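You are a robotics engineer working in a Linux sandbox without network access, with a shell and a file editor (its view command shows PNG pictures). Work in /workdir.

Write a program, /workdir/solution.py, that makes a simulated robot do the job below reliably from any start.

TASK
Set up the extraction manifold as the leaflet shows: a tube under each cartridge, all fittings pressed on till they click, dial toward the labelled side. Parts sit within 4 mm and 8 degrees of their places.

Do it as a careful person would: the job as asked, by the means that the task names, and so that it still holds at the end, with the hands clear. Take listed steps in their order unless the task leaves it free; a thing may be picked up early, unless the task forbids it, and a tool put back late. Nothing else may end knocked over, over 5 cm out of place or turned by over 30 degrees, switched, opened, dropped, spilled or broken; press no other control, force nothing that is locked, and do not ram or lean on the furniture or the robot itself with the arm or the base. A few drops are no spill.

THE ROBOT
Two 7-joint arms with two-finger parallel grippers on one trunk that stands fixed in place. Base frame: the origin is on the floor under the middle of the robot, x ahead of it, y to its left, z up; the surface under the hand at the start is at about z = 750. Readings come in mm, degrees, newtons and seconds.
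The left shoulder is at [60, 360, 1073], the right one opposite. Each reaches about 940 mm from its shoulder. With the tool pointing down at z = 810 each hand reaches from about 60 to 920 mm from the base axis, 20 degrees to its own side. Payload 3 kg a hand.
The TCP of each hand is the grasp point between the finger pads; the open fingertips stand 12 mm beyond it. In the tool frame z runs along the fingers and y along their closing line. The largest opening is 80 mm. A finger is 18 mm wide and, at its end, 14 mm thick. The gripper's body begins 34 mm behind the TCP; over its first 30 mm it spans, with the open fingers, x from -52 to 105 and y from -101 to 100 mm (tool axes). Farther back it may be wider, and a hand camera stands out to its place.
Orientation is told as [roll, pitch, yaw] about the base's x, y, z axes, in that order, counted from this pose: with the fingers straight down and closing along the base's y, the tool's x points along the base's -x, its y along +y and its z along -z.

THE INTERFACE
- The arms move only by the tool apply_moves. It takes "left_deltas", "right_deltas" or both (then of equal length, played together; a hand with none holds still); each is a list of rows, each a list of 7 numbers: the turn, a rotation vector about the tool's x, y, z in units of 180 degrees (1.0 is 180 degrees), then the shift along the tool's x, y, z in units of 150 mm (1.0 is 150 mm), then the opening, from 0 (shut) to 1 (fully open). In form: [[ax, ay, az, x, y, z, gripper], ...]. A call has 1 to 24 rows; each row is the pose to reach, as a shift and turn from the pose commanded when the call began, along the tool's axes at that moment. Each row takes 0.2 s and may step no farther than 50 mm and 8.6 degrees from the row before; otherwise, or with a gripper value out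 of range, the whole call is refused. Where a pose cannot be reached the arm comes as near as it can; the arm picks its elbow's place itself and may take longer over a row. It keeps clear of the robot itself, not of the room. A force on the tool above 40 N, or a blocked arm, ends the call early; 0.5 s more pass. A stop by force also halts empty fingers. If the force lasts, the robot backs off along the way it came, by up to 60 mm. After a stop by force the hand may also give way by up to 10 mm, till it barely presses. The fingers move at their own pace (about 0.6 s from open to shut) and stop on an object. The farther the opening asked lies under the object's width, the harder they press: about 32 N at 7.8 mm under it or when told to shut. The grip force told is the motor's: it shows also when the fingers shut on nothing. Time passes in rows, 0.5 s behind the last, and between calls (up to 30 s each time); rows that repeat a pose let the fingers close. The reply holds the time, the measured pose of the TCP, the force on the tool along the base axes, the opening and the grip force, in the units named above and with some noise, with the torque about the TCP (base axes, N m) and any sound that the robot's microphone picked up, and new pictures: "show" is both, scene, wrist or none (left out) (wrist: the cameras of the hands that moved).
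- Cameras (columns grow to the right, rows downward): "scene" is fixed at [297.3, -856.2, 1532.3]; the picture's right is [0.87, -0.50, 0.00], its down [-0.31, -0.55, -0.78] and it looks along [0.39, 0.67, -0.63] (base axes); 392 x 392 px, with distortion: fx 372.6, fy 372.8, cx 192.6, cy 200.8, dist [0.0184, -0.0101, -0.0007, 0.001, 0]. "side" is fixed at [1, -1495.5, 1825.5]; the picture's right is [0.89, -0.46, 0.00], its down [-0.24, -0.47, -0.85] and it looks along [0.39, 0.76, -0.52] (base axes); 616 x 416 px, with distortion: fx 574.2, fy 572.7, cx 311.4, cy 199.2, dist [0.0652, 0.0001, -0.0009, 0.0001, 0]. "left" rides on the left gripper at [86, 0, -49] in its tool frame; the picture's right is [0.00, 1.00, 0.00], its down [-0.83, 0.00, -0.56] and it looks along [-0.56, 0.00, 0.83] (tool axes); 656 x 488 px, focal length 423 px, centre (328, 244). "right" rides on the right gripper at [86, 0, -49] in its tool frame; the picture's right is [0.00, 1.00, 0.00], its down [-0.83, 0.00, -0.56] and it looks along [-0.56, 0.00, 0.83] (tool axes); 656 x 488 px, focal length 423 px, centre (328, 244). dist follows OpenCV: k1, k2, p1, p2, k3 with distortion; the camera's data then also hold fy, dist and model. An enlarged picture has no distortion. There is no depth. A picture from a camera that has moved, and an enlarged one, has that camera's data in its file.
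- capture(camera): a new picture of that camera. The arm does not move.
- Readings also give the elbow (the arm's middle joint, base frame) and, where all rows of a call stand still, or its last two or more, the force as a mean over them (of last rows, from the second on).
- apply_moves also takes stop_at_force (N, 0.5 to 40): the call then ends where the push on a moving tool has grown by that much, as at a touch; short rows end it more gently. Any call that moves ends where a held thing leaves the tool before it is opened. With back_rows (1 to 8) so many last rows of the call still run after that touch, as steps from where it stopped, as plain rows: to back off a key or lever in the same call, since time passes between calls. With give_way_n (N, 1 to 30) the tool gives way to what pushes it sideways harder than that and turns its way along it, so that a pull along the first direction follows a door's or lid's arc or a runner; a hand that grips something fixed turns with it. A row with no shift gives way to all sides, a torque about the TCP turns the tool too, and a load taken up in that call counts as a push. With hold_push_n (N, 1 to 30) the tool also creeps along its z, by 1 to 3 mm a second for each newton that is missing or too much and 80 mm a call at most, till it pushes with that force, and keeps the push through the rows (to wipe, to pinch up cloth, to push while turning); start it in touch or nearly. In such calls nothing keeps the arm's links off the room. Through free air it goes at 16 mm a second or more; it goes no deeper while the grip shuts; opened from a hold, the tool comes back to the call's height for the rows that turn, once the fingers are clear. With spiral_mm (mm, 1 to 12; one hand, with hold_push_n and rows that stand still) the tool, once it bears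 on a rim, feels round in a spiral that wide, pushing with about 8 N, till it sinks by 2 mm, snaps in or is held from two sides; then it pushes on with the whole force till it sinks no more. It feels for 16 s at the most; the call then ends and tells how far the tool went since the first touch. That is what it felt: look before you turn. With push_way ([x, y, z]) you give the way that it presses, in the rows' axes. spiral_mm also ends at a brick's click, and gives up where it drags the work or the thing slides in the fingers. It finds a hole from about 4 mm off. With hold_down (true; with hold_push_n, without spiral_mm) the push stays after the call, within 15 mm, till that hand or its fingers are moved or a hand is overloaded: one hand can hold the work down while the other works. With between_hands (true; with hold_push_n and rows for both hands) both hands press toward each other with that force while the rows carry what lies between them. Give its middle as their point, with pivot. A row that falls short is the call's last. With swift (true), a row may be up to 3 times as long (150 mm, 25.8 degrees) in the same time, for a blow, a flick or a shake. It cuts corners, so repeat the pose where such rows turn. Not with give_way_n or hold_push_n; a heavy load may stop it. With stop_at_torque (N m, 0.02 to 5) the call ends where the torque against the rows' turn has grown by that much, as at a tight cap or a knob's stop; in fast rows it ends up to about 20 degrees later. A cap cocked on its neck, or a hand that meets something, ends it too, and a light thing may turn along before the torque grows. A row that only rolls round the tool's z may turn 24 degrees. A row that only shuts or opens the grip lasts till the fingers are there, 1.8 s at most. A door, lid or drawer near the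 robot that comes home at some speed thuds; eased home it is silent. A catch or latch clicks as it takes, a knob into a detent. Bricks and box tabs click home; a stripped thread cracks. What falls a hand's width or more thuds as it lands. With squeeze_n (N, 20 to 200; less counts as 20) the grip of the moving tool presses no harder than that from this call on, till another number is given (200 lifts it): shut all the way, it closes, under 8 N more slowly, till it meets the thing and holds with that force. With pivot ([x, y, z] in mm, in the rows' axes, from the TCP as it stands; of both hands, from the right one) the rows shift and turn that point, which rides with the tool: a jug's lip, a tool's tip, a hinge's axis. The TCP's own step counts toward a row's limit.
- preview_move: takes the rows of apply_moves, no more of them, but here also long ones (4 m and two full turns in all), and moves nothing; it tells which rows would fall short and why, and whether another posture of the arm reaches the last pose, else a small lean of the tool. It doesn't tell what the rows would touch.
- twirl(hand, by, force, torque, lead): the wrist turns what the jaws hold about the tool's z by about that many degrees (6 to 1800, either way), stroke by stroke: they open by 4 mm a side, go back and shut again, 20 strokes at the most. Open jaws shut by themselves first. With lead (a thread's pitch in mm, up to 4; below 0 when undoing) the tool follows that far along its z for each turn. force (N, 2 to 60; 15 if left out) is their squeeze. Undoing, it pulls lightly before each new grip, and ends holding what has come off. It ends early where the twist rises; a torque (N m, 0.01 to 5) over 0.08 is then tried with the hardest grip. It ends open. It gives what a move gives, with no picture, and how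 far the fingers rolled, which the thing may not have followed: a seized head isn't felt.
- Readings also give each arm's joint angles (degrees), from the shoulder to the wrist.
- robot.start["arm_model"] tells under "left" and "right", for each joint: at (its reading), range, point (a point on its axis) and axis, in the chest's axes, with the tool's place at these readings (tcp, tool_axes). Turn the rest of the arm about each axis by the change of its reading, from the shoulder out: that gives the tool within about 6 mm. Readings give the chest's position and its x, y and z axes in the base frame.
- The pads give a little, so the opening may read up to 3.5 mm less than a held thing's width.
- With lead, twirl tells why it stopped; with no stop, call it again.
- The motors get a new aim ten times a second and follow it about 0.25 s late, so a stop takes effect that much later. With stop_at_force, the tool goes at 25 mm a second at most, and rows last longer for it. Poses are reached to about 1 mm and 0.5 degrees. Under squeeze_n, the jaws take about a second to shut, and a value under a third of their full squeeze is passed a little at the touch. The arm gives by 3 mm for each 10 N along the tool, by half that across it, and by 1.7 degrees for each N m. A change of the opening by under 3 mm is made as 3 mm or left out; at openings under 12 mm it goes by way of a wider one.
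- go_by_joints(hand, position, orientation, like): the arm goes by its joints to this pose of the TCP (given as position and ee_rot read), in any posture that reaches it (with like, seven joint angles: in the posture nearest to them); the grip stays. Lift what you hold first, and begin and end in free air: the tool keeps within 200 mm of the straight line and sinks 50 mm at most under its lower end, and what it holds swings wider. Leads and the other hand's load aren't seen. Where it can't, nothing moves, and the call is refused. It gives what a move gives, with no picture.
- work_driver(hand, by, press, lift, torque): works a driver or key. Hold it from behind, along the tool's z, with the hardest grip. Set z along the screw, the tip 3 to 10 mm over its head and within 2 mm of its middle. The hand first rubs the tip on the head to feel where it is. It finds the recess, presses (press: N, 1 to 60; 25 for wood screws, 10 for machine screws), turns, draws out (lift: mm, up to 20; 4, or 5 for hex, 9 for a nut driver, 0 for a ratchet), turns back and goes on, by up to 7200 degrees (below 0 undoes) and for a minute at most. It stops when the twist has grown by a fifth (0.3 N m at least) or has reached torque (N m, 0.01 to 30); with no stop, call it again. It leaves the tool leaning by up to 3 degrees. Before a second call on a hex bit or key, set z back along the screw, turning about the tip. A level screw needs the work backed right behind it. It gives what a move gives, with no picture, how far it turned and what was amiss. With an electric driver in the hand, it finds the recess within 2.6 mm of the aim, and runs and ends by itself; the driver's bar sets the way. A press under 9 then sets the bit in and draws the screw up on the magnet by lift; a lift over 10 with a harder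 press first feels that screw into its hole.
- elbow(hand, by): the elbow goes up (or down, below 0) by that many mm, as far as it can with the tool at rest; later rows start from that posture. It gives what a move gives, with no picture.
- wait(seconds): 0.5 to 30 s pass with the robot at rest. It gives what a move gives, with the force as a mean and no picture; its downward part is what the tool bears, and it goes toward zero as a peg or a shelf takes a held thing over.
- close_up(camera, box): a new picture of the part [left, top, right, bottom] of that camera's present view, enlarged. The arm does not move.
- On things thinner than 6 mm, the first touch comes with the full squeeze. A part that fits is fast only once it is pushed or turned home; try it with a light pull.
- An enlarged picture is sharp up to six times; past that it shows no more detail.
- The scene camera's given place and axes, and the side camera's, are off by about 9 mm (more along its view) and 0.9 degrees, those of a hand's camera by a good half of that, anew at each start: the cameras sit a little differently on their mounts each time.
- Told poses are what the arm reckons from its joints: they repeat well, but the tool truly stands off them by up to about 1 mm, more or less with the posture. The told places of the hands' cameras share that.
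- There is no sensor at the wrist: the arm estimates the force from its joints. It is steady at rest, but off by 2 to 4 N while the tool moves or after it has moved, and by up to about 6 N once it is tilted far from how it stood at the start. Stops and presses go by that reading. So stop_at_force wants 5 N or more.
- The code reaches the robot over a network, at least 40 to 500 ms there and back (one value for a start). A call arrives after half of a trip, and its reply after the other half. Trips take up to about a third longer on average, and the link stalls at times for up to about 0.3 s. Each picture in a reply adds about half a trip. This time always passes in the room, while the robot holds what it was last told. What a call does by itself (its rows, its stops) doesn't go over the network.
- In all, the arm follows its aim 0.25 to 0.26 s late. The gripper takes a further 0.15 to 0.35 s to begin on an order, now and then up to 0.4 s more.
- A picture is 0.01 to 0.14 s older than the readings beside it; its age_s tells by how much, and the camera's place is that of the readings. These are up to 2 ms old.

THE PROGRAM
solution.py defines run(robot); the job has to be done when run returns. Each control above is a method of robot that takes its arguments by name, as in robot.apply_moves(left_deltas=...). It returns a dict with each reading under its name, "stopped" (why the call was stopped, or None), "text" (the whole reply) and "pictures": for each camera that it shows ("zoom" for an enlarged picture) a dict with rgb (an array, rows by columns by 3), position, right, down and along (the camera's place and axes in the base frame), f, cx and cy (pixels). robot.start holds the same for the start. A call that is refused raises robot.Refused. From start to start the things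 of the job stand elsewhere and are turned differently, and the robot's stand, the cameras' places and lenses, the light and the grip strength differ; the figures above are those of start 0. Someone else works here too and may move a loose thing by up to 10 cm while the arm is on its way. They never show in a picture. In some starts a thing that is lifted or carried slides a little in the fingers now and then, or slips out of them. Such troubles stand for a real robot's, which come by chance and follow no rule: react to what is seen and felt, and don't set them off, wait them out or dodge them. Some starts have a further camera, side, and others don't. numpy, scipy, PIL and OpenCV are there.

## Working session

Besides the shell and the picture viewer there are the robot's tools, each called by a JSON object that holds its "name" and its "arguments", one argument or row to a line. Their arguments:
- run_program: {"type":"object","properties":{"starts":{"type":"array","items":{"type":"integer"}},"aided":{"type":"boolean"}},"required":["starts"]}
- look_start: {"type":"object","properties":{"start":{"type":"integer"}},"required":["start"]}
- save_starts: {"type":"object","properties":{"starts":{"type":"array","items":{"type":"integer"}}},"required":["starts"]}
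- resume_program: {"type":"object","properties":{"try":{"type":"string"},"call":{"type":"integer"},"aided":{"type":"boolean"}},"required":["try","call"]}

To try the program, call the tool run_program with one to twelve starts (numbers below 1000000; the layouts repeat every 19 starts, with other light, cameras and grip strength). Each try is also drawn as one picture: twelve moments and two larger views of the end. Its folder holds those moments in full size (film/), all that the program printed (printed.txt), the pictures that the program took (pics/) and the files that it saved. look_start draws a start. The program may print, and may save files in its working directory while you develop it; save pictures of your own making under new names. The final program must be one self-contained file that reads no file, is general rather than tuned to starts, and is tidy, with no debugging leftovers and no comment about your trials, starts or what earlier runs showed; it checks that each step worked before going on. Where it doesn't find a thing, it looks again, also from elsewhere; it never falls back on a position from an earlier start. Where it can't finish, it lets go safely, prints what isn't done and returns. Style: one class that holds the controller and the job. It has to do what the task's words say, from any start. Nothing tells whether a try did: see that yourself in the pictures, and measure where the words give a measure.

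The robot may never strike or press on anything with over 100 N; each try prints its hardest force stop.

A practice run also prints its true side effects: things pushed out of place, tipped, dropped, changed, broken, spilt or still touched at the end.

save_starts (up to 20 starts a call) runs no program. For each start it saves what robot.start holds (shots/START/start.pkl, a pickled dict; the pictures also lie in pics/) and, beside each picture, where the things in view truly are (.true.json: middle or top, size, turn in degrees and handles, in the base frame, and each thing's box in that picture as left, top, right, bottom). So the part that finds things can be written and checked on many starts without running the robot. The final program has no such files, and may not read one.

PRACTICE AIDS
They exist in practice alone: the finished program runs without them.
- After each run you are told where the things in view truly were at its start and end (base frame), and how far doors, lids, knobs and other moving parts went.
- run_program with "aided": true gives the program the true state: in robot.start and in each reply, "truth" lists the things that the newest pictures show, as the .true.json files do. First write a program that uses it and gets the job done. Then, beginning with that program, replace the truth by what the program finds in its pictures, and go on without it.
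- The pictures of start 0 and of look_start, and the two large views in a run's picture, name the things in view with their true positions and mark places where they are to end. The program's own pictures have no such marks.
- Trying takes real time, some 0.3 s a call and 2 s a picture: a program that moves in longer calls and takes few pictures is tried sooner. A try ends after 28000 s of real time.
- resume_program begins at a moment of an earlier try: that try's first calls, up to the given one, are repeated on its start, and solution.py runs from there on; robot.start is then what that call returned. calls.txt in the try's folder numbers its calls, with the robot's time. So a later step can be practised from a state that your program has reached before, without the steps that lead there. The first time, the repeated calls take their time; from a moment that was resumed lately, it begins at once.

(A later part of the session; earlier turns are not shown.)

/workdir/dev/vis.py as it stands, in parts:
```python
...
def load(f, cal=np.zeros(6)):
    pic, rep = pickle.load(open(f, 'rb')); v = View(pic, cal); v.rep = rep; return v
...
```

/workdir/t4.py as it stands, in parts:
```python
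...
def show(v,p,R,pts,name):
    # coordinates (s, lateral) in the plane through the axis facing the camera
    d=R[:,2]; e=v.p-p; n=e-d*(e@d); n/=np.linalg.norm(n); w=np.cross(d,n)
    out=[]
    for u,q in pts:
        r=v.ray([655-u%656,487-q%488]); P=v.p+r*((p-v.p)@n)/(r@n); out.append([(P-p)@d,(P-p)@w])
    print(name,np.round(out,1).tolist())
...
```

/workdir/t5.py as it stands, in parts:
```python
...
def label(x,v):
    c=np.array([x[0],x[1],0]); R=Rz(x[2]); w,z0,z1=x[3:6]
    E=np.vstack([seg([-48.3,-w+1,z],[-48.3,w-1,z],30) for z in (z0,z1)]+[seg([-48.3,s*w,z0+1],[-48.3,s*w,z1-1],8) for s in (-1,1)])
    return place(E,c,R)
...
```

```bash
mkdir -p /workdir/src && cd /workdir/src && cat > a_shapes.py <<'E'
"""Sets up a solid-phase extraction manifold with two arms and their hand cameras.

Every thing is a few boxes and rods. These shapes are fitted to the edges in the
pictures, and they are the obstacles by which grips and ways are chosen. A part
that lies on the bench is first stood up in the rack and then taken from above.

Lengths are in mm, angles in degrees, poses are 4 x 4 matrices. A thing's own frame
has its origin at its foot or tip, z up, x to its back and y toward place 1.
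"""
import functools
import itertools
from types import SimpleNamespace

import cv2
import numpy as np
from scipy import ndimage
from scipy.optimize import least_squares
from scipy.spatial.transform import Rotation

BENCH = 750.0
HANDS = ('left', 'right')
PLACES = (81, 53, 25, -25, -53, -81)


# ---------------------------------------------------------------- poses

def frame(x=0.0, y=0.0, z=0.0, yaw=0.0, pitch=0.0, roll=0.0):
    pose = np.eye(4)
    if yaw or pitch or roll:
        pose[:3, :3] = Rotation.from_euler('ZYX', [yaw, pitch, roll], degrees=True).as_matrix()
    pose[:3, 3] = x, y, z
    return pose


def twist(step):
    """The pose made of a shift and a rotation vector."""
    pose = frame(*step[:3])
    pose[:3, :3] = Rotation.from_rotvec(step[3:6], degrees=True).as_matrix()
    return pose


def untwist(pose):
    return np.r_[pose[:3, 3], Rotation.from_matrix(pose[:3, :3]).as_rotvec(degrees=True)]


def gap(first, second):
    """The distance and the angle between two poses."""
    step = untwist(inv(first) @ second)
    return norm(step[:3]), norm(step[3:])


def carry(pose, points):
    return np.asarray(points) @ pose[:3, :3].T + pose[:3, 3]


def raised(pose, height):
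    return frame(z=height) @ pose


def heading(vector):
    return np.degrees(np.arctan2(vector[1], vector[0]))


def unit(vectors):
    return vectors / (norm(vectors, axis=-1, keepdims=True) + 1e-9)


inv, norm = np.linalg.inv, np.linalg.norm
DOWN = frame(pitch=180)
CAMERA = frame(86, 0, -49, pitch=-34.27) @ frame(yaw=90)


# ---------------------------------------------------------------- shapes

# Blueness, greenness and darkness against the bench.
COLOURS = {'bench': (0, 0, 0), 'white': (0, 0, 0), 'grey': (0, 0, 0), 'glass': (0, 0, 0),
           'dark': (0, 0, -0.2), 'blue': (0.29, -0.05, -0.07), 'green': (0.07, 0.19, -0.1),
           'red': (-0.31, -0.165, -0.08), 'amber': (-0.28, -0.03, -0.1), 'brass': (-0.21, 0.05, -0.07)}
NAMES, TINTS = list(COLOURS), np.array(list(COLOURS.values()))


def box(colour, x, y, z, base=frame()):
    low, high = np.array([x, y, z], float).T
    return NAMES.index(colour), False, base @ frame(*(low + high) / 2), (high - low) / 2


def rod(colour, radius, z, base=frame()):
    return NAMES.index(colour), True, base @ frame(z=np.mean(z)), np.array([radius, radius, np.ptp(z) / 2])


def hole(colour, radius, x, y, z):
    return rod(colour, radius, (z - 1, z + 0.05), frame(x, y))


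def moved(pose, shape):
    return [(colour, is_rod, pose @ place, half) for colour, is_rod, place, half in shape]


RACK_SEATS = {'stopcock': [frame(0, 42 * k, 4) for k in range(6)],
              'cartridge': [frame(68, 42 * k, 4) for k in range(1, 6)],
              'tube': [frame(134.3, 42 * k, 4) for k in range(1, 6)],
              'gauge': [frame(134.3, 2, 34)]}
RACK_SEATS['plug'] = RACK_SEATS['stopcock']

# The first solid of a shape is the mark by which it is spotted.
SHAPES = {
    'stopcock': [rod('blue', 6, (8, 37)), rod('white', 2, (0, 8)), rod('white', 4.2, (-9, 7), frame(z=17, pitch=90)),
                 box('white', (-14, -9), (-2, 2), (9, 25))],
    'plug': [rod('red', 6, (8, 26)), rod('red', 2, (0, 8))],
    'cartridge': [rod('green', 7.75, (39, 69)), rod('white', 7.7, (11, 39)), rod('white', 7.7, (69, 75)),
                  rod('white', 10.5, (75, 76.5)), rod('white', 2, (0, 11))],
    'tube': [rod('amber', 8, (5, 79)), rod('white', 8, (79, 87)), rod('amber', 8, (87, 100)), rod('amber', 5, (0, 5))],
    'gauge': [rod('dark', 21, (-9, 9), frame(z=45, pitch=90)), rod('white', 18.5, (-9.1, -8), frame(z=45, pitch=90)),
              rod('brass', 7, (10, 17.5)), rod('brass', 4.5, (17.5, 25)), rod('brass', 4, (0, 10))],
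    'carrier': [box('blue', (-12, 12), (-7, 7), (63, 102)), box('white', (-17, 17), (-95, 95), (59, 63)),
                box('white', (-39.5, 39.5), (-97, 97), (5, 11)), *(hole('grey', 10, 0, y, 63) for y in PLACES)],
    'lid': [box('blue', (-16, 16), (-9, 9), (18, 42)), box('white', (-50, 50), (-108, 108), (9, 18)),
            box('white', (-41, 41), (-98, 98), (0, 9)), rod('brass', 8.8, (18, 31), frame(37)),
            *(rod('dark', 5.75, (18, 28), frame(y=y)) for y in PLACES)],
    'tank': [box('blue', (-47.7, -47.5), (-40, 40), (12, 30)),
             rod('brass', 6.8, (104.5, 111), frame(z=30, roll=-90)), rod('brass', 3.7, (111, 127), frame(z=30, roll=-90)),
             *(box('glass', x, (-105, 105), (0, 122)) for x in ((-47.5, -42.5), (42.5, 47.5))),
             *(box('glass', (-47.5, 47.5), y, (0, 122)) for y in ((-105, -100), (100, 105)))],
    'rack': [box('grey', (-27, 33), (-19.5, 231), (0, 13.2)), box('grey', (33, 98), (-19.5, 231), (0, 33.5)),
             box('grey', (98, 170), (-19.5, 231), (0, 44)),
             *(hole('dark', 2.8, *seat[:2, 3], 13.2) for seat in RACK_SEATS['stopcock']),
             *(hole('dark', 9, *seat[:2, 3], 33.5) for seat in RACK_SEATS['cartridge']),
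             *(hole('dark', 9.5, *seat[:2, 3], 44) for seat in RACK_SEATS['tube'])],
}
SHAPES['filled rack'] = [solid for seat in RACK_SEATS['tube'] for solid in moved(seat, SHAPES['tube'])] + SHAPES['rack']

# Behind the rack stand the leaflet and other people's things: the arms keep out of there.
KEEP_OUT = [box('glass', (0, 600), (-1500, 1500), (0, 700), frame(224, pitch=16))]


def hand_shape(opening):
    """The gripper and its camera in the tool frame; the pads come first."""
    fingers = [box(colour, (-x, x), sorted(side * (opening / 2 + np.array(y))), z)
               for colour, x, y, z in (('dark', 9, (0, 14), (-6.5, 12)), ('grey', 10, (3, 20), (-20, -6.5)),
                                       ('grey', 10.5, (9, 25), (-34, -20))) for side in (-1, 1)]
    return fingers + [box('white', (-20, 20), (-95, 95), (-42, -34)), box('white', (-28, 28), (-101, 101), (-95, -42)),
                      box('white', (-52, -28), (-18, 18), (-83, -49)), box('dark', (-11, 11), (-11, 11), (-20, 1), CAMERA)]


def stack(shape):
    colour, is_rod, pose, half = map(np.array, zip(*shape))
    return SimpleNamespace(colour=colour, is_rod=is_rod, turn=pose[:, :3, :3], middle=pose[:, :3, 3], half=half)


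def some(solids, chosen):
    return SimpleNamespace(**{key: values[chosen] for key, values in vars(solids).items()})


def skin(shape, step):
    """Points all over the surface of a shape."""
    points = []
    for _, is_rod, pose, half in shape:
        grid = np.array(list(itertools.product(*(np.linspace(-h, h, int(np.ceil(2 * h / step)) + 1) for h in half))))
        grid = grid[(np.abs(grid) > half - 1e-6).any(1)]
        if is_rod:
            grid[:, :2] *= np.minimum(1, half[0] / (norm(grid[:, :2], axis=1, keepdims=True) + 1e-9))
        points.append(carry(pose, grid))
    return np.vstack(points)


@functools.lru_cache(maxsize=None)
def hand_balls(opening):
    """Balls (x, y, z, radius) that cover the hand; the pads may come a little nearer to things."""
    shape = hand_shape(opening)
    layers = ((skin(shape[:2], 5), -2), (skin(shape[2:], 7.5), 0), (np.array([[0, 0, -125], [0, 0, -165]]), 52))
    return np.vstack([np.c_[points, np.full(len(points), radius)] for points, radius in layers])


def room_around(balls, solids, most):
    """The least distance from the balls to the solids and the bench, told up to `most`."""
    room = min(most, (balls[:, 2] - balls[:, 3]).min() - BENCH)
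    extent = np.einsum('mij,mj->mi', np.abs(solids.turn), solids.half) + most
    low, high = (balls[:, :3] - balls[:, 3:]).min(0), (balls[:, :3] + balls[:, 3:]).max(0)
    for k in np.flatnonzero(((solids.middle + extent > low) & (solids.middle - extent < high)).all(1)):
        local = (balls[:, :3] - solids.middle[k]) @ solids.turn[k]
        beyond = np.abs(local) - solids.half[k]
        if solids.is_rod[k]:
            beyond = np.c_[np.hypot(local[:, 0], local[:, 1]) - solids.half[k, 0], beyond[:, 2]]
        outside = np.maximum(beyond, 0)
        distance = np.sqrt(np.einsum('ni,ni->n', outside, outside))
        room = min(room, (np.where(distance > 0, distance, -1) - balls[:, 3]).min())
    return room


def cast(solids, eye, points):
    """For the rays from the eye through the points: the first solid met and how far off it is."""
    origin = np.einsum('mji,mj->mi', solids.turn, eye - solids.middle)
    way = (unit(points - eye) @ solids.turn).transpose(2, 1, 0) + 1e-12
    (ox, oy, _), (hx, _, _) = origin.T, solids.half.T
    ends = [(side * solids.half - origin).T[:, None] / way for side in (-1, 1)]
    near, far = np.minimum(*ends), np.maximum(*ends)
    a, b = way[0] ** 2 + way[1] ** 2, ox * way[0] + oy * way[1]
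    square = b * b - a * (ox ** 2 + oy ** 2 - hx ** 2)
    root = np.sign(square) * np.sqrt(np.abs(square))
    enter = np.maximum(near[2], np.where(solids.is_rod, (-b - root) / a, np.maximum(near[0], near[1])))
    leave = np.minimum(far[2], np.where(solids.is_rod, (-b + root) / a, np.minimum(far[0], far[1])))
    depth = np.where((enter < leave) & (enter > 0) & (solids.colour != NAMES.index('glass')), enter, np.inf)
    return np.where(depth.min(1) < np.inf, depth.argmin(1), -1), depth.min(1)


E
cat > b_vision.py <<'E'
# ---------------------------------------------------------------- pictures

def project(view, points):
    local = (points - view.pose[:3, 3]) @ view.pose[:3, :3]
    return local[..., :2] / np.maximum(local[..., 2:], 1) * view.focal + view.centre


def at_height(view, pixels, z):
    """Where the rays through the pixels meet the level z."""
    flat = (np.asarray(pixels, float) - view.centre) / view.focal
    rays = np.concatenate([flat, np.ones_like(flat[..., :1])], -1) @ view.pose[:3, :3].T
    return view.pose[:3, 3] + rays * (z - view.pose[2, 3]) / rays[..., 2:]


def inside(view, pixels, margin=3):
    return ((pixels > margin) & (pixels < np.array(view.rgb.shape[1::-1]) - 1 - margin)).all(-1)


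def sample(image, pixels):
    return cv2.remap(image, pixels.astype(np.float32), None, cv2.INTER_LINEAR, borderMode=cv2.BORDER_REPLICATE)


def tints(rgb, white):
    """Blueness, greenness and brightness of each pixel, free of the camera's cast and exposure."""
    image = cv2.GaussianBlur(rgb.astype(np.float32), (0, 0), 0.7) / np.float32(white)
    red, green, blue = cv2.split(image / np.percentile(image[::4, ::4], 70))
    total = red + green + blue + 0.15
    return cv2.merge([(blue - red) / total, (green - (red + blue) / 2) / total, 0.15 * np.log(total / 3.15)])


def speckle_matches(views, search, step):
    """Pixels of the same bench speckles in each pair of views."""
    half, size = int(14 / step), int(700 / step)
    corner = np.mean([at_height(view, view.centre, BENCH) for view in views], 0) - [350, 350, 0]
    grid = corner + step * np.dstack([*np.indices((size, size)), np.zeros((size, size))])
    maps = []
    for view in views:
        pixels = project(view, grid)
        fingers = (pixels[..., 1] > 360) & (np.abs(pixels[..., 0] - view.centre[0]) > 140)
        grey = np.log(sample(view.rgb, pixels).astype(np.float32).mean(2) + 5)
        detail = cv2.GaussianBlur(grey, (0, 0), 0.9 / step) - cv2.GaussianBlur(grey, (0, 0), 3.5 / step)
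        seen = cv2.erode((inside(view, pixels) & ~fingers).astype(np.uint8), np.ones((2 * half + 7,) * 2))
        maps.append((np.clip(detail, -0.08, 0.08), seen))
    matches, wide = [], half + search
    for (first, (one, seen)), (second, (other, also_seen)) in itertools.combinations(zip(views, maps), 2):
        pairs = []
        for i, j in itertools.product(range(wide, size - wide - 1, 2 * half), repeat=2):
            patch = one[i - half:i + half + 1, j - half:j + half + 1]
            if not (seen[i, j] and also_seen[i, j]) or np.mean(np.abs(patch) > 0.079) > 0.08:
                continue
            score = cv2.matchTemplate(other[i - wide:i + wide + 1, j - wide:j + wide + 1], patch, cv2.TM_CCOEFF_NORMED)
            k, m = np.unravel_index(score.argmax(), score.shape)
            if score[k, m] > 0.55 and 0 < min(k, m) and max(k, m) < 2 * search:
                shift = [k + summit(*score[k - 1:k + 2, m]) - search, m + summit(*score[k, m - 1:m + 2]) - search, 0]
                pairs.append([project(first, grid[i, j]), project(second, grid[i, j] + step * np.array(shift))])
        if len(pairs) > 4:
            matches.append((first, second, np.array(pairs)))
    return matches


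def summit(before, peak, after):
    return np.clip((after - before) / (2 * (2 * peak - before - after) + 1e-9), -0.5, 0.5)


def camera_mount(views):
    """How the camera truly sits on its hand: so that all its views agree on the bench's speckles."""
    def misses(error):
        for view in views:
            view.pose = view.told @ twist(error)
        apart = [at_height(first, pairs[:, 0], BENCH) - at_height(second, pairs[:, 1], BENCH)
                 for first, second, pairs in matches]
        return np.concatenate([each[:, :2].ravel() for each in apart] + [error / [10, 10, 10, 1, 1, 1]])

    error = np.zeros(6)
    for search, step, loss in ((24, 1.0, 'soft_l1'), (5, 0.7, 'cauchy')):
        matches = speckle_matches(views, search, step)
        error = least_squares(misses, error, loss=loss, f_scale=0.5).x
        misses(error)
    return twist(error)


@functools.lru_cache(maxsize=None)
def edge_points(kind):
    """Rows of point, direction, rod radius and solid along all the edges that a shape can show."""
    rows = []
    for index, (colour, is_rod, pose, half) in enumerate(SHAPES[kind]):
        if NAMES[colour] == 'glass':
            continue
        step, marks = max(1.0, half.max() / 12), []
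        for axis in (2,) if is_rod else range(3):
            along = np.eye(3)[axis]
            count = int(2 * (half[axis] - 0.7) / step)
            spots = (np.arange(count) - (count - 1) / 2) * step
            if is_rod:
                marks += [(spot * along, along, side * half[0]) for spot in spots for side in (-1, 1)]
            else:
                corners = [half * np.roll([0, a, b], axis) for a, b in itertools.product((-1, 1), repeat=2)]
                marks += [(corner + spot * along, along, 0) for spot in spots for corner in corners]
        if is_rod:
            for angle in np.linspace(0, 2 * np.pi, int(np.clip(4 * half[0], 12, 40)), endpoint=False):
                marks += [(half * [np.cos(angle), np.sin(angle), side], [-np.sin(angle), np.cos(angle), 0], 0)
                          for side in (-1, 1)]
        rows += [[*carry(pose, point), *pose[:3, :3] @ way, radius, index] for point, way, radius in marks]
    return np.array(rows)


def outline(kind, pose, view, others):
    """The edges that the thing shows in the view: points, their normals, and the change of tint across them."""
    eye, rows = view.pose[:3, 3], edge_points(kind)
    points, way, radius, own = carry(pose, rows[:, :3]), rows[:, 3:6] @ pose[:3, :3].T, rows[:, 6:7], rows[:, 7]
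    toward = eye - points - way * ((eye - points) * way).sum(1, keepdims=True)
    lean = np.clip(radius / (norm(toward, axis=1, keepdims=True) + 1e-9), -1, 1)
    points = points + radius * (lean * unit(toward) + np.sqrt(1 - lean ** 2) * np.cross(way, unit(toward)))
    shown = inside(view, project(view, points), 6) & (np.abs((unit(points - eye) * way).sum(1)) < 0.98)
    points, way, own = points[shown], way[shown], own[shown]
    normals = unit(np.cross(way, points - eye))
    solids = stack(moved(pose, SHAPES[kind]) + others)
    (before, near), (after, far) = (cast(solids, eye, points + side * 0.35 * normals) for side in (-1, 1))
    colours = np.append(solids.colour, NAMES.index('bench'))
    behind = np.where(before == own, far, near) - norm(points - eye, axis=1)
    kept = ((before == own) != (after == own)) & (behind > -2) & ((colours[before] != colours[after]) | (behind > 4))
    return points[kept], normals[kept], (TINTS[colours[after]] - TINTS[colours[before]])[kept]


def edge_shifts(view, points, normals, change, reach):
    """How far along its normal each edge truly lies, how clear it is there, and its pixel's size."""
    pixel = norm(points - view.pose[:3, 3], axis=1) / view.focal
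    step = np.maximum(reach / 8, 0.6 * pixel)
    shifts = np.arange(-12, 13) * step[:, None]
    profile = sample(view.tints, project(view, points[:, None] + shifts[..., None] * normals[:, None]))
    slope = 3.76 * ndimage.gaussian_filter1d(profile, 1.5, axis=1, order=1, mode='nearest')
    size = (change ** 2).sum(1, keepdims=True)
    clear = np.where(size > 0, np.einsum('nkc,nc->nk', slope, change) / (size + 1e-9), np.abs(slope[..., 2]) / 0.04)
    away = shifts / np.maximum(reach, 1.5 * pixel)[:, None]
    rank = np.where(np.abs(away) <= 1, clear * (1 - 0.4 * away ** 2), -9)
    row, best = np.arange(len(points)), rank.argmax(1)
    before, peak, after = (clear[row, best + k] for k in (-1, 0, 1))
    return shifts[row, best] + step * summit(before, peak, after), np.clip(peak, 0, 1) * (peak >= np.maximum(before, after)), pixel


def in_the_way(kind, pose, view, others):
    """Those other solids that may hide the thing or lie behind it."""
    if not others:
        return []
    eye, solids, points = view.pose[:3, 3], stack(others), carry(pose, edge_points(kind)[::5, :3])
    rays = unit(points - eye)
    spread = norm(np.cross(rays[:, None], solids.middle - eye), axis=2).min(0)
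    return list(itertools.compress(others, spread < norm(solids.half, axis=1) + 10))


def fit(kind, pose, views, others, slack, reaches=(4, 2, 1, 0.6), axes=None):
    """Moves the shape onto its edges in the views; gives its pose and the share of edges that it met.

    `slack` is how far it may shift along and turn about `axes` (the base's, at its mark, if left out).
    """
    if axes is None:
        axes = frame(*(pose @ SHAPES[kind][0][2])[:3, 3])
    hiding = [in_the_way(kind, pose, view, view.hand + others) for view in views]
    first, step, stiff = inv(axes) @ pose, np.zeros(6), np.diag(1 / np.maximum(slack, 1e-4) ** 2)
    for reach in reaches:
        found = []
        for view, solids in zip(views, hiding):
            points, normals, change = outline(kind, pose, view, solids)
            if len(points):
                found.append((points, normals, change.any(1), *edge_shifts(view, points, normals, change, reach)))
        if sum(len(each[0]) for each in found) < 15:
            return pose, 0.0
        points, normals, coloured, shifts, clear, pixel = map(np.concatenate, zip(*found))
        points, normals = carry(inv(axes), points) - step[:3], normals @ axes[:3, :3]
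        lever, worth = np.c_[normals, np.radians(np.cross(points, normals))], np.where(coloured, 1, 0.3)
        weight = worth * np.minimum(clear / 0.4, 1) ** 2 / (0.12 + 0.5 * pixel) ** 2 * min(1, 60 / worth.sum())
        scale, change = np.maximum(reach / 3, 0.7 * pixel), np.zeros(6)
        for wider in (3, 1.5, 1, 1):
            robust = weight / (1 + ((shifts - lever @ change) / (wider * scale)) ** 2) ** 2
            change = np.linalg.solve(lever.T * robust @ lever + stiff, lever.T * robust @ shifts - stiff @ step)
        step += change
        pose = axes @ twist(step) @ first
    met = np.minimum(clear / 0.3, 1) * np.exp(-((shifts - lever @ change) / np.maximum(reach / 2.5 + 0.3, 1.3 * pixel)) ** 2)
    return pose, float(met @ worth / (worth.sum() + 8))


def spots(view, colour):
    """The middles of the patches of a colour, and of their halves, with their areas in pixels."""
    nearest = norm(view.tints[..., None, :2] - TINTS[:, :2].astype(np.float32) * 0.85, axis=3).argmin(2)
    mask = view.tints[..., 2] < -0.12 if colour == 'dark' else nearest == NAMES.index(colour)
    mask = cv2.morphologyEx(mask.astype(np.uint8), cv2.MORPH_OPEN, np.ones((2, 2)))
    labels, count = ndimage.label(cv2.morphologyEx(mask, cv2.MORPH_CLOSE, np.ones((3, 3))))
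    for pixels in ndimage.value_indices(labels, ignore_value=0).values():
        pixels = np.array(pixels[::-1], float).T
        if len(pixels) >= 25:
            offsets = pixels - pixels.mean(0)
            side = offsets @ np.linalg.eigh(offsets.T @ offsets)[1][:, 1] > 0
            yield from ((part.mean(0), len(part)) for part in (pixels, pixels[side], pixels[~side]))


def mark_area(kind, pose, view):
    """How many pixels the thing's mark would fill."""
    _, is_rod, place, half = SHAPES[kind][0]
    sight = carry(inv(pose @ place), view.pose[:3, 3])
    facing = np.abs(unit(sight))
    if is_rod:
        area = np.pi * half[0] ** 2 * facing[2] + 4 * half[0] * half[2] * norm(facing[:2])
    else:
        area = 4 * facing @ (half.prod() / half)
    return area * (view.focal / norm(sight)) ** 2


E
cat > c_arm.py <<'E'
# ---------------------------------------------------------------- arms

def chain(arm, joints):
    """The joints' places and axes and the tool's pose, for many postures at once."""
    pose, places, axes = np.tile(arm.chest, (len(joints), 1, 1)), [], []
    for point, axis, angle in zip(arm.point, arm.axis, np.radians(joints - arm.at).T):
        places.append(pose[:, :3, :3] @ point + pose[:, :3, 3])
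        axes.append(pose[:, :3, :3] @ axis)
        turn = np.tile(np.eye(4), (len(joints), 1, 1))
        turn[:, :3, :3] = Rotation.from_rotvec(np.outer(angle, axis)).as_matrix()
        turn[:, :3, 3] = point - turn[:, :3, :3] @ point
        pose = pose @ turn
    return np.stack(places, 1), np.stack(axes, 1), pose @ arm.tool


EASY_POSTURE = np.array([0, 10, 0, 110, 0, 65, -45])
STRAIN = np.array([0.1, 0.1, 1.5, 0.1, 0.4, 0.4, 0.1]) / 90 ** 2


def strain(arm, joints):
    """How awkward postures are: far from the easy one, or near a joint's end."""
    squeezed = np.maximum(0, 1 - np.minimum(joints - arm.low, arm.high - joints) / 12)
    return (joints - EASY_POSTURE) ** 2 @ STRAIN + (squeezed ** 2).sum(-1)


def postures(arm, tools, start=None):
    """Joint angles for many tool poses and whether they reach them: easy ones, or those nearest to `start`."""
    if start is None:
        side = np.sign(arm.axis[0][2])
        bearing = heading((tools[:, :3, 3] - carry(arm.chest, arm.point[0])).T)
        roll = side * (bearing - heading(tools[:, :3, 1].T) + 90)
        joints = np.tile(EASY_POSTURE, (len(tools), 1)).astype(float)
        joints[:, 0], joints[:, 6] = side * bearing, (roll + 225) % 360 - 225
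    else:
        joints = np.array(start, float)
    for count in range(32 if start is None else 8):
        joints = np.clip(joints, arm.low, arm.high)
        places, axes, now = chain(arm, joints)
        turn = Rotation.from_matrix(tools[:, :3, :3] @ now[:, :3, :3].transpose(0, 2, 1)).as_rotvec()
        error = np.c_[(tools[:, :3, 3] - now[:, :3, 3]) / 300, turn]
        levers = np.concatenate([np.cross(axes, now[:, None, :3, 3] - places) / 300, axes], 2)
        ease = np.zeros_like(joints)
        if start is None and count < 26:
            ease = np.radians(np.stack([strain(arm, joints - k) - strain(arm, joints + k) for k in np.eye(7)], 1) * 500)
            ease = np.clip(ease, -0.1, 0.1)
        miss = (error - np.einsum('nji,nj->ni', levers, ease))[..., None]
        step = ease + (levers @ np.linalg.solve(levers.transpose(0, 2, 1) @ levers + 0.002 * np.eye(6), miss))[..., 0]
        last, joints = joints, joints + np.degrees(step / np.maximum(1, np.abs(step).max(1, keepdims=True) / 0.35))
    return last, norm(error, axis=1) < 0.005


def arm_balls(places):
    """Balls that cover the wrist and the forearm."""
    forearm = [[*(places[5] + (places[3] - places[5]) * share), 65] for share in (0, 0.2, 0.45, 0.7, 1)]
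    return np.array(forearm + [[*places[6], 56]])


def glide(start, end, shift, turn):
    """Poses on the straight way from start to end, slower toward both ends."""
    distance, angle = gap(start, end)
    count = int(np.ceil(1.5 * max(distance / shift, angle / turn, 0.01)))
    shares = np.arange(1, count + 1) / count
    return [blend(start, end, share) for share in shares ** 2 * (3 - 2 * shares)]


def blend(start, end, share):
    return start @ twist(untwist(inv(start) @ end) * share)


def looking(eye, target, yaw=None):
    """The tool pose at which its camera looks from the eye at the target."""
    sight = np.subtract(target, eye)
    yaw = heading(sight) if yaw is None else yaw
    ahead = sight @ frame(yaw=yaw)[:3, 0]
    return frame(*eye, yaw, np.degrees(np.arctan2(-sight[2], ahead)) - 55.73) @ DOWN @ frame(*-CAMERA[:3, 3])


E
python3 - <<'E'
import pickle,time
src=''.join(open(f'/workdir/src/{n}.py').read() for n in ('a_shapes','b_vision','c_arm')); exec(src)
np.set_printoptions(suppress=True,precision=2,linewidth=160)
print(CAMERA)
st=pickle.load(open('/workdir/shots/0/start.pkl','rb'))
import scipy; print(scipy.__version__, np.__version__, cv2.__version__)
for h in HANDS:
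    m=st['arm_model'][h]; tool=frame(*m['tcp']); tool[:3,:3]=np.array(m['tool_axes']).T
    chest=frame(*st['chest position']); chest[:3,:3]=np.array(st['chest axes']).T
    low,high=np.array(m['range']).T+[[4],[-4]]; low[3]=46
    arm=SimpleNamespace(chest=chest,tool=tool,point=np.array(m['point']),axis=unit(np.array(m['axis'])),at=np.array(m['at']),low=low,high=high)
    if h=='right':
        print(chain(arm,np.array([[-150.3, -61.1, 123.0, 65.9, 58.1, 57.9, -26.0],[-6.1, -6.3, 38.5, 148.8, -99.4, 19.4, -53.3]]))[2])
    s=1 if h=='right' else -1
    X=[(462,-100,950,0,0),(462,-100,950,90,0),(462,-100,950,180,0),(462,-100,950,180,45),(400,-100,770,90,50),(400,-100,790,0,-40),(450,-50,790,-60,-40),(800,-250,980,90,0),(880,-400,980,0,-20),(662,-16,790,0,-40),(600,-200,770,0,50),(600,-200,770,-90,50),(600,-200,770,180,50)]
    T=np.array([frame(x,s*y,z,s*a,t)@DOWN for x,y,z,a,t in X]); t0=time.time(); q,ok=postures(arm,T); print(time.time()-t0)
    for x,a,b,c in zip(X,q,ok,strain(arm,q)): print(x,a.round(0),b,c.round(2))
t0=time.time(); postures(arm,np.tile(T,(100,1,1))); print(time.time()-t0)
print(looking((380,0,1170),(600,0,750))@CAMERA, len(hand_balls(24)))
E
```

```text
[[  0.    -0.83  -0.56  86.  ]
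 [  1.     0.     0.     0.  ]
 [  0.    -0.56   0.83 -49.  ]
 [  0.     0.     0.     1.  ]]
1.16.1 2.3.5 4.12.0
0.018682003021240234
(462, -100, 950, 0, 0) [ 31.  -1.   2. 140.   0.  41.  33.] True 0.13
(462, -100, 950, 90, 0) [ 31.  -1.   2. 140.   0.  41. -57.] True 0.05
(462, -100, 950, 180, 0) [  31.   -1.    2.  140.    0.   41. -147.] True 0.18
(462, -100, 950, 180, 45) [  31.   -5.    2.  149. -100.   23.  -55.] True 0.62
(400, -100, 770, 90, 50) [ 51.  35.  -2. 121. -31.  69. -17.] True 0.1
(400, -100, 790, 0, -40) [  -1.   22.   39.  149. -122.   41.  115.] False 2.39
(450, -50, 790, -60, -40) [103.  47. -52. 128.   0.  38. 115.] False 2.0
(800, -250, 980, 90, 0) [  8.  42.   1.  70.  -1.  68. -81.] True 0.05
(880, -400, 980, 0, -20) [-2. 46. -1. 69.  2. 45. -4.] True 0.08
(662, -16, 790, 0, -40) [ 68.  55. -36. 112.   9.  -8.  43.] True 0.69
(600, -200, 770, 0, 50) [12. 60.  1. 71.  9. 98. 10.] True 0.15
(600, -200, 770, -90, 50) [  1.  38.   5. 118.  73.  50.  33.] True 0.36
(600, -200, 770, 180, 50) [  65.   58.  -42.  138.    3.  -29. -132.] False 1.94
[[[  -0.94   -0.      0.34  879.5 ]
  [  -0.      1.      0.   -399.44]
  [  -0.34    0.     -0.94  980.03]
  [   0.      0.      0.      1.  ]]

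 [[   0.71   -0.      0.71  461.94]
  [  -0.     -1.      0.   -100.01]
  [   0.71   -0.     -0.71  950.02]
  [   0.      0.      0.      1.  ]]]
0.017101764678955078
(462, -100, 950, 0, 0) [ 31.  -1.   2. 140.   0.  41.  33.] True 0.13
(462, -100, 950, 90, 0) [ 31.  -1.   2. 140.   0.  41. -57.] True 0.05
(462, -100, 950, 180, 0) [  31.   -1.    2.  140.    0.   41. -147.] True 0.18
(462, -100, 950, 180, 45) [  31.   -5.    2.  149. -100.   23.  -55.] True 0.62
(400, -100, 770, 90, 50) [ 51.  35.  -2. 121. -31.  69. -17.] True 0.1
(400, -100, 790, 0, -40) [  -1.   22.   39.  149. -122.   41.  115.] False 2.39
(450, -50, 790, -60, -40) [103.  47. -52. 128.   0.  38. 115.] False 2.0
(800, -250, 980, 90, 0) [  8.  42.   1.  70.  -1.  68. -81.] True 0.05
(880, -400, 980, 0, -20) [-2. 46. -1. 69.  2. 45. -4.] True 0.08
(662, -16, 790, 0, -40) [ 68.  55. -36. 112.   9.  -8.  43.] True 0.69
(600, -200, 770, 0, 50) [12. 60.  1. 71.  9. 98. 10.] True 0.15
(600, -200, 770, -90, 50) [  1.  38.   5. 118.  73.  50.  33.] True 0.36
(600, -200, 770, 180, 50) [  65.   58.  -42.  138.    3.  -29. -132.] False 1.94
0.2851533889770508
[[  -0.      0.89    0.46  380.  ]
 [   1.      0.      0.      0.  ]
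 [  -0.      0.46   -0.89 1170.  ]
 [   0.      0.      0.      1.  ]] 1966
```

```bash
cd /workdir/src && cat > d_class.py <<'E'
# ---------------------------------------------------------------- the job

# Where the cameras look from and at, left hand and right hand together.
OVERVIEWS = ((((380, 150, 1170), (600, 150)), ((380, -420, 1170), (620, -420))),
             (((520, 400, 1110), (590, 130)), ((520, -190, 1110), (600, -450))),
             (((560, 110, 1130), (600, 110)), ((560, -310, 1130), (600, -310))),
             (((520, -60, 1110), (590, 160)), ((500, -600, 1110), (590, -330))),
             (((400, 90, 1000), (540, 90)), ((390, -280, 1000), (560, -280))))
PARKING = {'left': frame(330, 480, 1100) @ DOWN, 'right': frame(330, -520, 1100) @ DOWN}


def kind_of(name):
    return name.rstrip(' 0123456789')


class ManifoldJob:
    """Drives the robot, keeps track of where things are, and builds up the manifold."""

    def __init__(self, robot):
        self.robot, self.state = robot, robot.start
        self.arms = {hand: self.read_arm(robot.start['arm_model'][hand]) for hand in HANDS}
        self.opening = dict.fromkeys(HANDS, 80.0)
        self.mount = dict.fromkeys(HANDS, frame())
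        self.white = {}
        self.things = {}  # name: (what holds it, its pose there)

    # ---- what is where

    def read_arm(self, model):
        chest, tool = frame(*self.state['chest position']), frame(*model['tcp'])
        chest[:3, :3], tool[:3, :3] = (Rotation.from_matrix(np.transpose(axes)).as_matrix()
                                       for axes in (self.state['chest axes'], model['tool_axes']))
        low, high = np.transpose(model['range']) + [[4], [-4]]
        low[3] = 45  # an elbow any straighter gains no reach
        return SimpleNamespace(chest=chest, tool=tool, point=np.array(model['point']), axis=unit(np.array(model['axis'])),
                               at=np.array(model['at']), low=low, high=high)

    def joints(self, hand):
        return np.array(self.state[hand + '_joint angles'], float)

    def pose(self, name):
        if name is None:
            return frame()
        if name in HANDS:
            return frame(*self.state[name + '_position'], *self.state[name + '_ee_rot'][::-1]) @ DOWN
        holder, pose = self.things[name]
        return self.pose(holder) @ pose

    def note(self, name, pose, holder=None):
        self.things[name] = holder, inv(self.pose(holder)) @ pose

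    def held_by(self, holder):
        return [name for name, (other, _) in self.things.items() if other == holder]

    def shapes(self, without=()):
        return [solid for name in self.things if name not in without
                for solid in moved(self.pose(name), SHAPES[kind_of(name)])]

    def obstacles(self, without):
        keep_out = moved(self.pose('rack') if 'rack' in self.things else frame(500, z=BENCH), KEEP_OUT)
        return stack(self.shapes(without) + keep_out)

    # ---- moving

    def play(self, paths, **options):
        """Takes each hand through its tool poses; tells why it stopped, if it did."""
        starts = {hand: self.pose(hand) for hand in paths}
        length = max(map(len, paths.values()))
        for first in range(0, length, 24):
            rows = {}
            for hand, path in paths.items():
                part = [path[min(k, len(path) - 1)] for k in range(first, min(first + 24, length))]
                steps = [untwist(inv(starts[hand]) @ pose) for pose in part]
                rows[hand + '_deltas'] = [np.r_[step[3:] / 180, step[:3] / 150, self.opening[hand] / 80].tolist()
                                          for step in steps]
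                starts[hand] = part[-1]
            self.state = self.robot.apply_moves(**rows, **options)
            if self.state['stopped']:
                break
        return self.state['stopped']

    def move(self, hand, goal, pace=30, **options):
        return self.play({hand: glide(self.pose(hand), goal, pace, 6)}, **options)

    def set_jaws(self, hand, opening):
        self.opening[hand] = opening
        self.play({hand: [self.pose(hand)]})
        return self.state[hand + '_opening']

    def swing(self, hand, goal, posture):
        """Goes to the goal by the joints, which also sets the arm's posture."""
        yaw, pitch, roll = Rotation.from_matrix((goal @ DOWN)[:3, :3]).as_euler('ZYX', degrees=True)
        self.state = self.robot.go_by_joints(hand=hand, position=goal[:3, 3].tolist(),
                                             orientation=[roll, pitch, yaw], like=posture.tolist())
        return self.state['stopped']

    def body(self, hand):
        """Balls that cover the hand and what it holds, in the tool frame."""
        loads = [skin(moved(self.things[name][1], SHAPES[kind_of(name)]), 12) for name in self.held_by(hand)]
        opening = max(self.opening[hand], self.state[hand + '_opening'])
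        return np.vstack([hand_balls(round(opening))] + [np.c_[load, np.zeros(len(load))] for load in loads])

    def overhead(self, hand, tool, posture, height):
        """The tool pose taken up to a height, drawn toward the shoulder as far as the reach asks, and its posture."""
        arm = self.arms[hand]
        inward = unit(carry(arm.chest, arm.point[0])[:2] - tool[:2, 3])
        tools = np.array([frame(*inward * pull, max(0, height - tool[2, 3])) @ tool
                          for pull in (0, 15, 30, 50, 80, 120, -40, -80)])
        joints, reached = postures(arm, tools, [posture] * len(tools))
        return tools[reached.argmax()], joints[reached.argmax()]

    def way(self, hand, start, goal, posture):
        """Tool poses and postures that lead from over the start to over the goal, as low as is clear of all things."""
        body, solids = self.body(hand), self.obstacles(self.held_by(hand))
        for height in np.arange(min(start[2, 3], goal[2, 3]), 1230, 25):
            up, first = self.overhead(hand, start, self.joints(hand), height)
            over, last = self.overhead(hand, goal, posture, height)
            length = gap(up, over)[0] + 2.5 * np.abs(last - first).max()
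            places, _, tools = chain(self.arms[hand], np.linspace(first, last, int(length / 25) + 2))
            if all(room_at(tool, at, body, solids, 18) >= 18 for tool, at in zip(tools, places)):
                break
        return up, over, first, last

    def travel(self, hand, goal, lift=0):
        """Goes straight up by `lift`, then over everything to the goal."""
        arm, now = self.arms[hand], self.pose(hand)
        (posture,), _ = postures(arm, goal[None])
        start = raised(now, lift)
        up, over, first, last = self.way(hand, start, goal, posture)
        rise = (glide(now, start, 30, 6) if lift else []) + glide(start, up, 60, 12) + [up]
        if abs(last[2] - first[2]) < 25 and abs(last[4] - first[4]) < 35:
            rows = int(max(gap(up, over)[0] / 55, np.abs(last - first).max() / 11)) + 1
            shares = np.arange(1, rows + 1) / rows
            across = list(chain(arm, first + np.outer(shares ** 2 * (3 - 2 * shares), last - first))[2][:-1])
            stop = self.play({hand: rise + across + [over, over] + glide(over, goal, 45, 12)}, swift=True)
        else:
            stop = (self.play({hand: rise}, swift=True) or self.swing(hand, over, last)
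                    or self.move(hand, goal, 45))
        if not stop and np.any(np.greater(gap(self.pose(hand), goal), (8, 3))):
            stop = self.move(hand, raised(self.pose(hand), 50)) or self.swing(hand, over, last) or self.move(hand, goal)
        if stop:
            raise RuntimeError(f'the {hand} arm was stopped on its way: {stop}')

    def park(self, hand):
        if gap(self.pose(hand), PARKING[hand])[0] > 20:
            self.travel(hand, PARKING[hand])

    # ---- seeing

    def look(self, hand, points=None):
        """A picture from the hand's camera; with points, enlarged to the part that holds them."""
        if points is None:
            picture = self.robot.capture(camera=hand)['pictures'][hand]
        else:
            whole = SimpleNamespace(pose=self.pose(hand) @ CAMERA @ self.mount[hand], focal=422.9, centre=SIZE / 2)
            pixels = np.clip(project(whole, points), 0, SIZE)
            half = SIZE / 2 * np.clip(((np.ptp(pixels, axis=0) + 44) / SIZE).max(), 1 / 6, 1)
            middle = np.clip((pixels.min(0) + pixels.max(0)) / 2, half, SIZE - half)
            picture = self.robot.close_up(camera=hand, box=np.r_[middle - half, middle + half].tolist())['pictures']['zoom']
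        told = frame(*picture['position'])
        told[:3, :3] = Rotation.from_matrix(np.c_[picture['right'], picture['down'], picture['along']]).as_matrix()
        rgb = np.ascontiguousarray(picture['rgb'])
        white = self.white.setdefault(hand, np.median(rgb.reshape(-1, 3), 0) + 1)
        return SimpleNamespace(rgb=rgb, tints=tints(rgb, white), told=told, pose=told @ self.mount[hand],
                               focal=picture['f'], centre=np.array([picture['cx'], picture['cy']]) - 0.5,
                               hand=moved(self.pose(hand), hand_shape(self.state[hand + '_opening'])))

    def overview(self):
        """Both hands go round the bench; gives each one's views."""
        views = {hand: [] for hand in HANDS}
        for stations in OVERVIEWS:
            self.play({hand: glide(self.pose(hand), looking(eye, (*target, BENCH)), 90, 20)
                       for hand, (eye, target) in zip(HANDS, stations)}, swift=True)
            for hand in HANDS:
                views[hand].append(self.look(hand))
        return views
E
cat >> c_arm.py <<'E'
def room_at(tool, places, body, solids, most):
    """The room round an arm: `body` covers its hand in the tool frame, `places` are its joints'."""
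    return min(room_around(np.c_[carry(tool, body[:, :3]), body[:, 3]], solids, most),
               room_around(arm_balls(places), solids, most))


E
sed -i "s/^DOWN = frame(pitch=180)/DOWN = frame(pitch=180)\nSIZE = np.array([656.0, 488.0])/" a_shapes.py
cat > ../dev/x_survey.py <<'E'

import pickle
def run(robot):
    job = ManifoldJob(robot)
    views = job.overview()
    for vs in views.values():
        for v in vs: del v.tints
    pickle.dump((views, {k: v for k, v in robot.start.items() if k != 'pictures'}, {k: v for k, v in job.state.items() if k != 'pictures'}), open('survey.pkl', 'wb'))
E
cd .. && cat src/a_shapes.py src/b_vision.py src/c_arm.py src/d_class.py dev/x_survey.py > solution.py && python3 -c "import solution"
```

```text
(no output)
```

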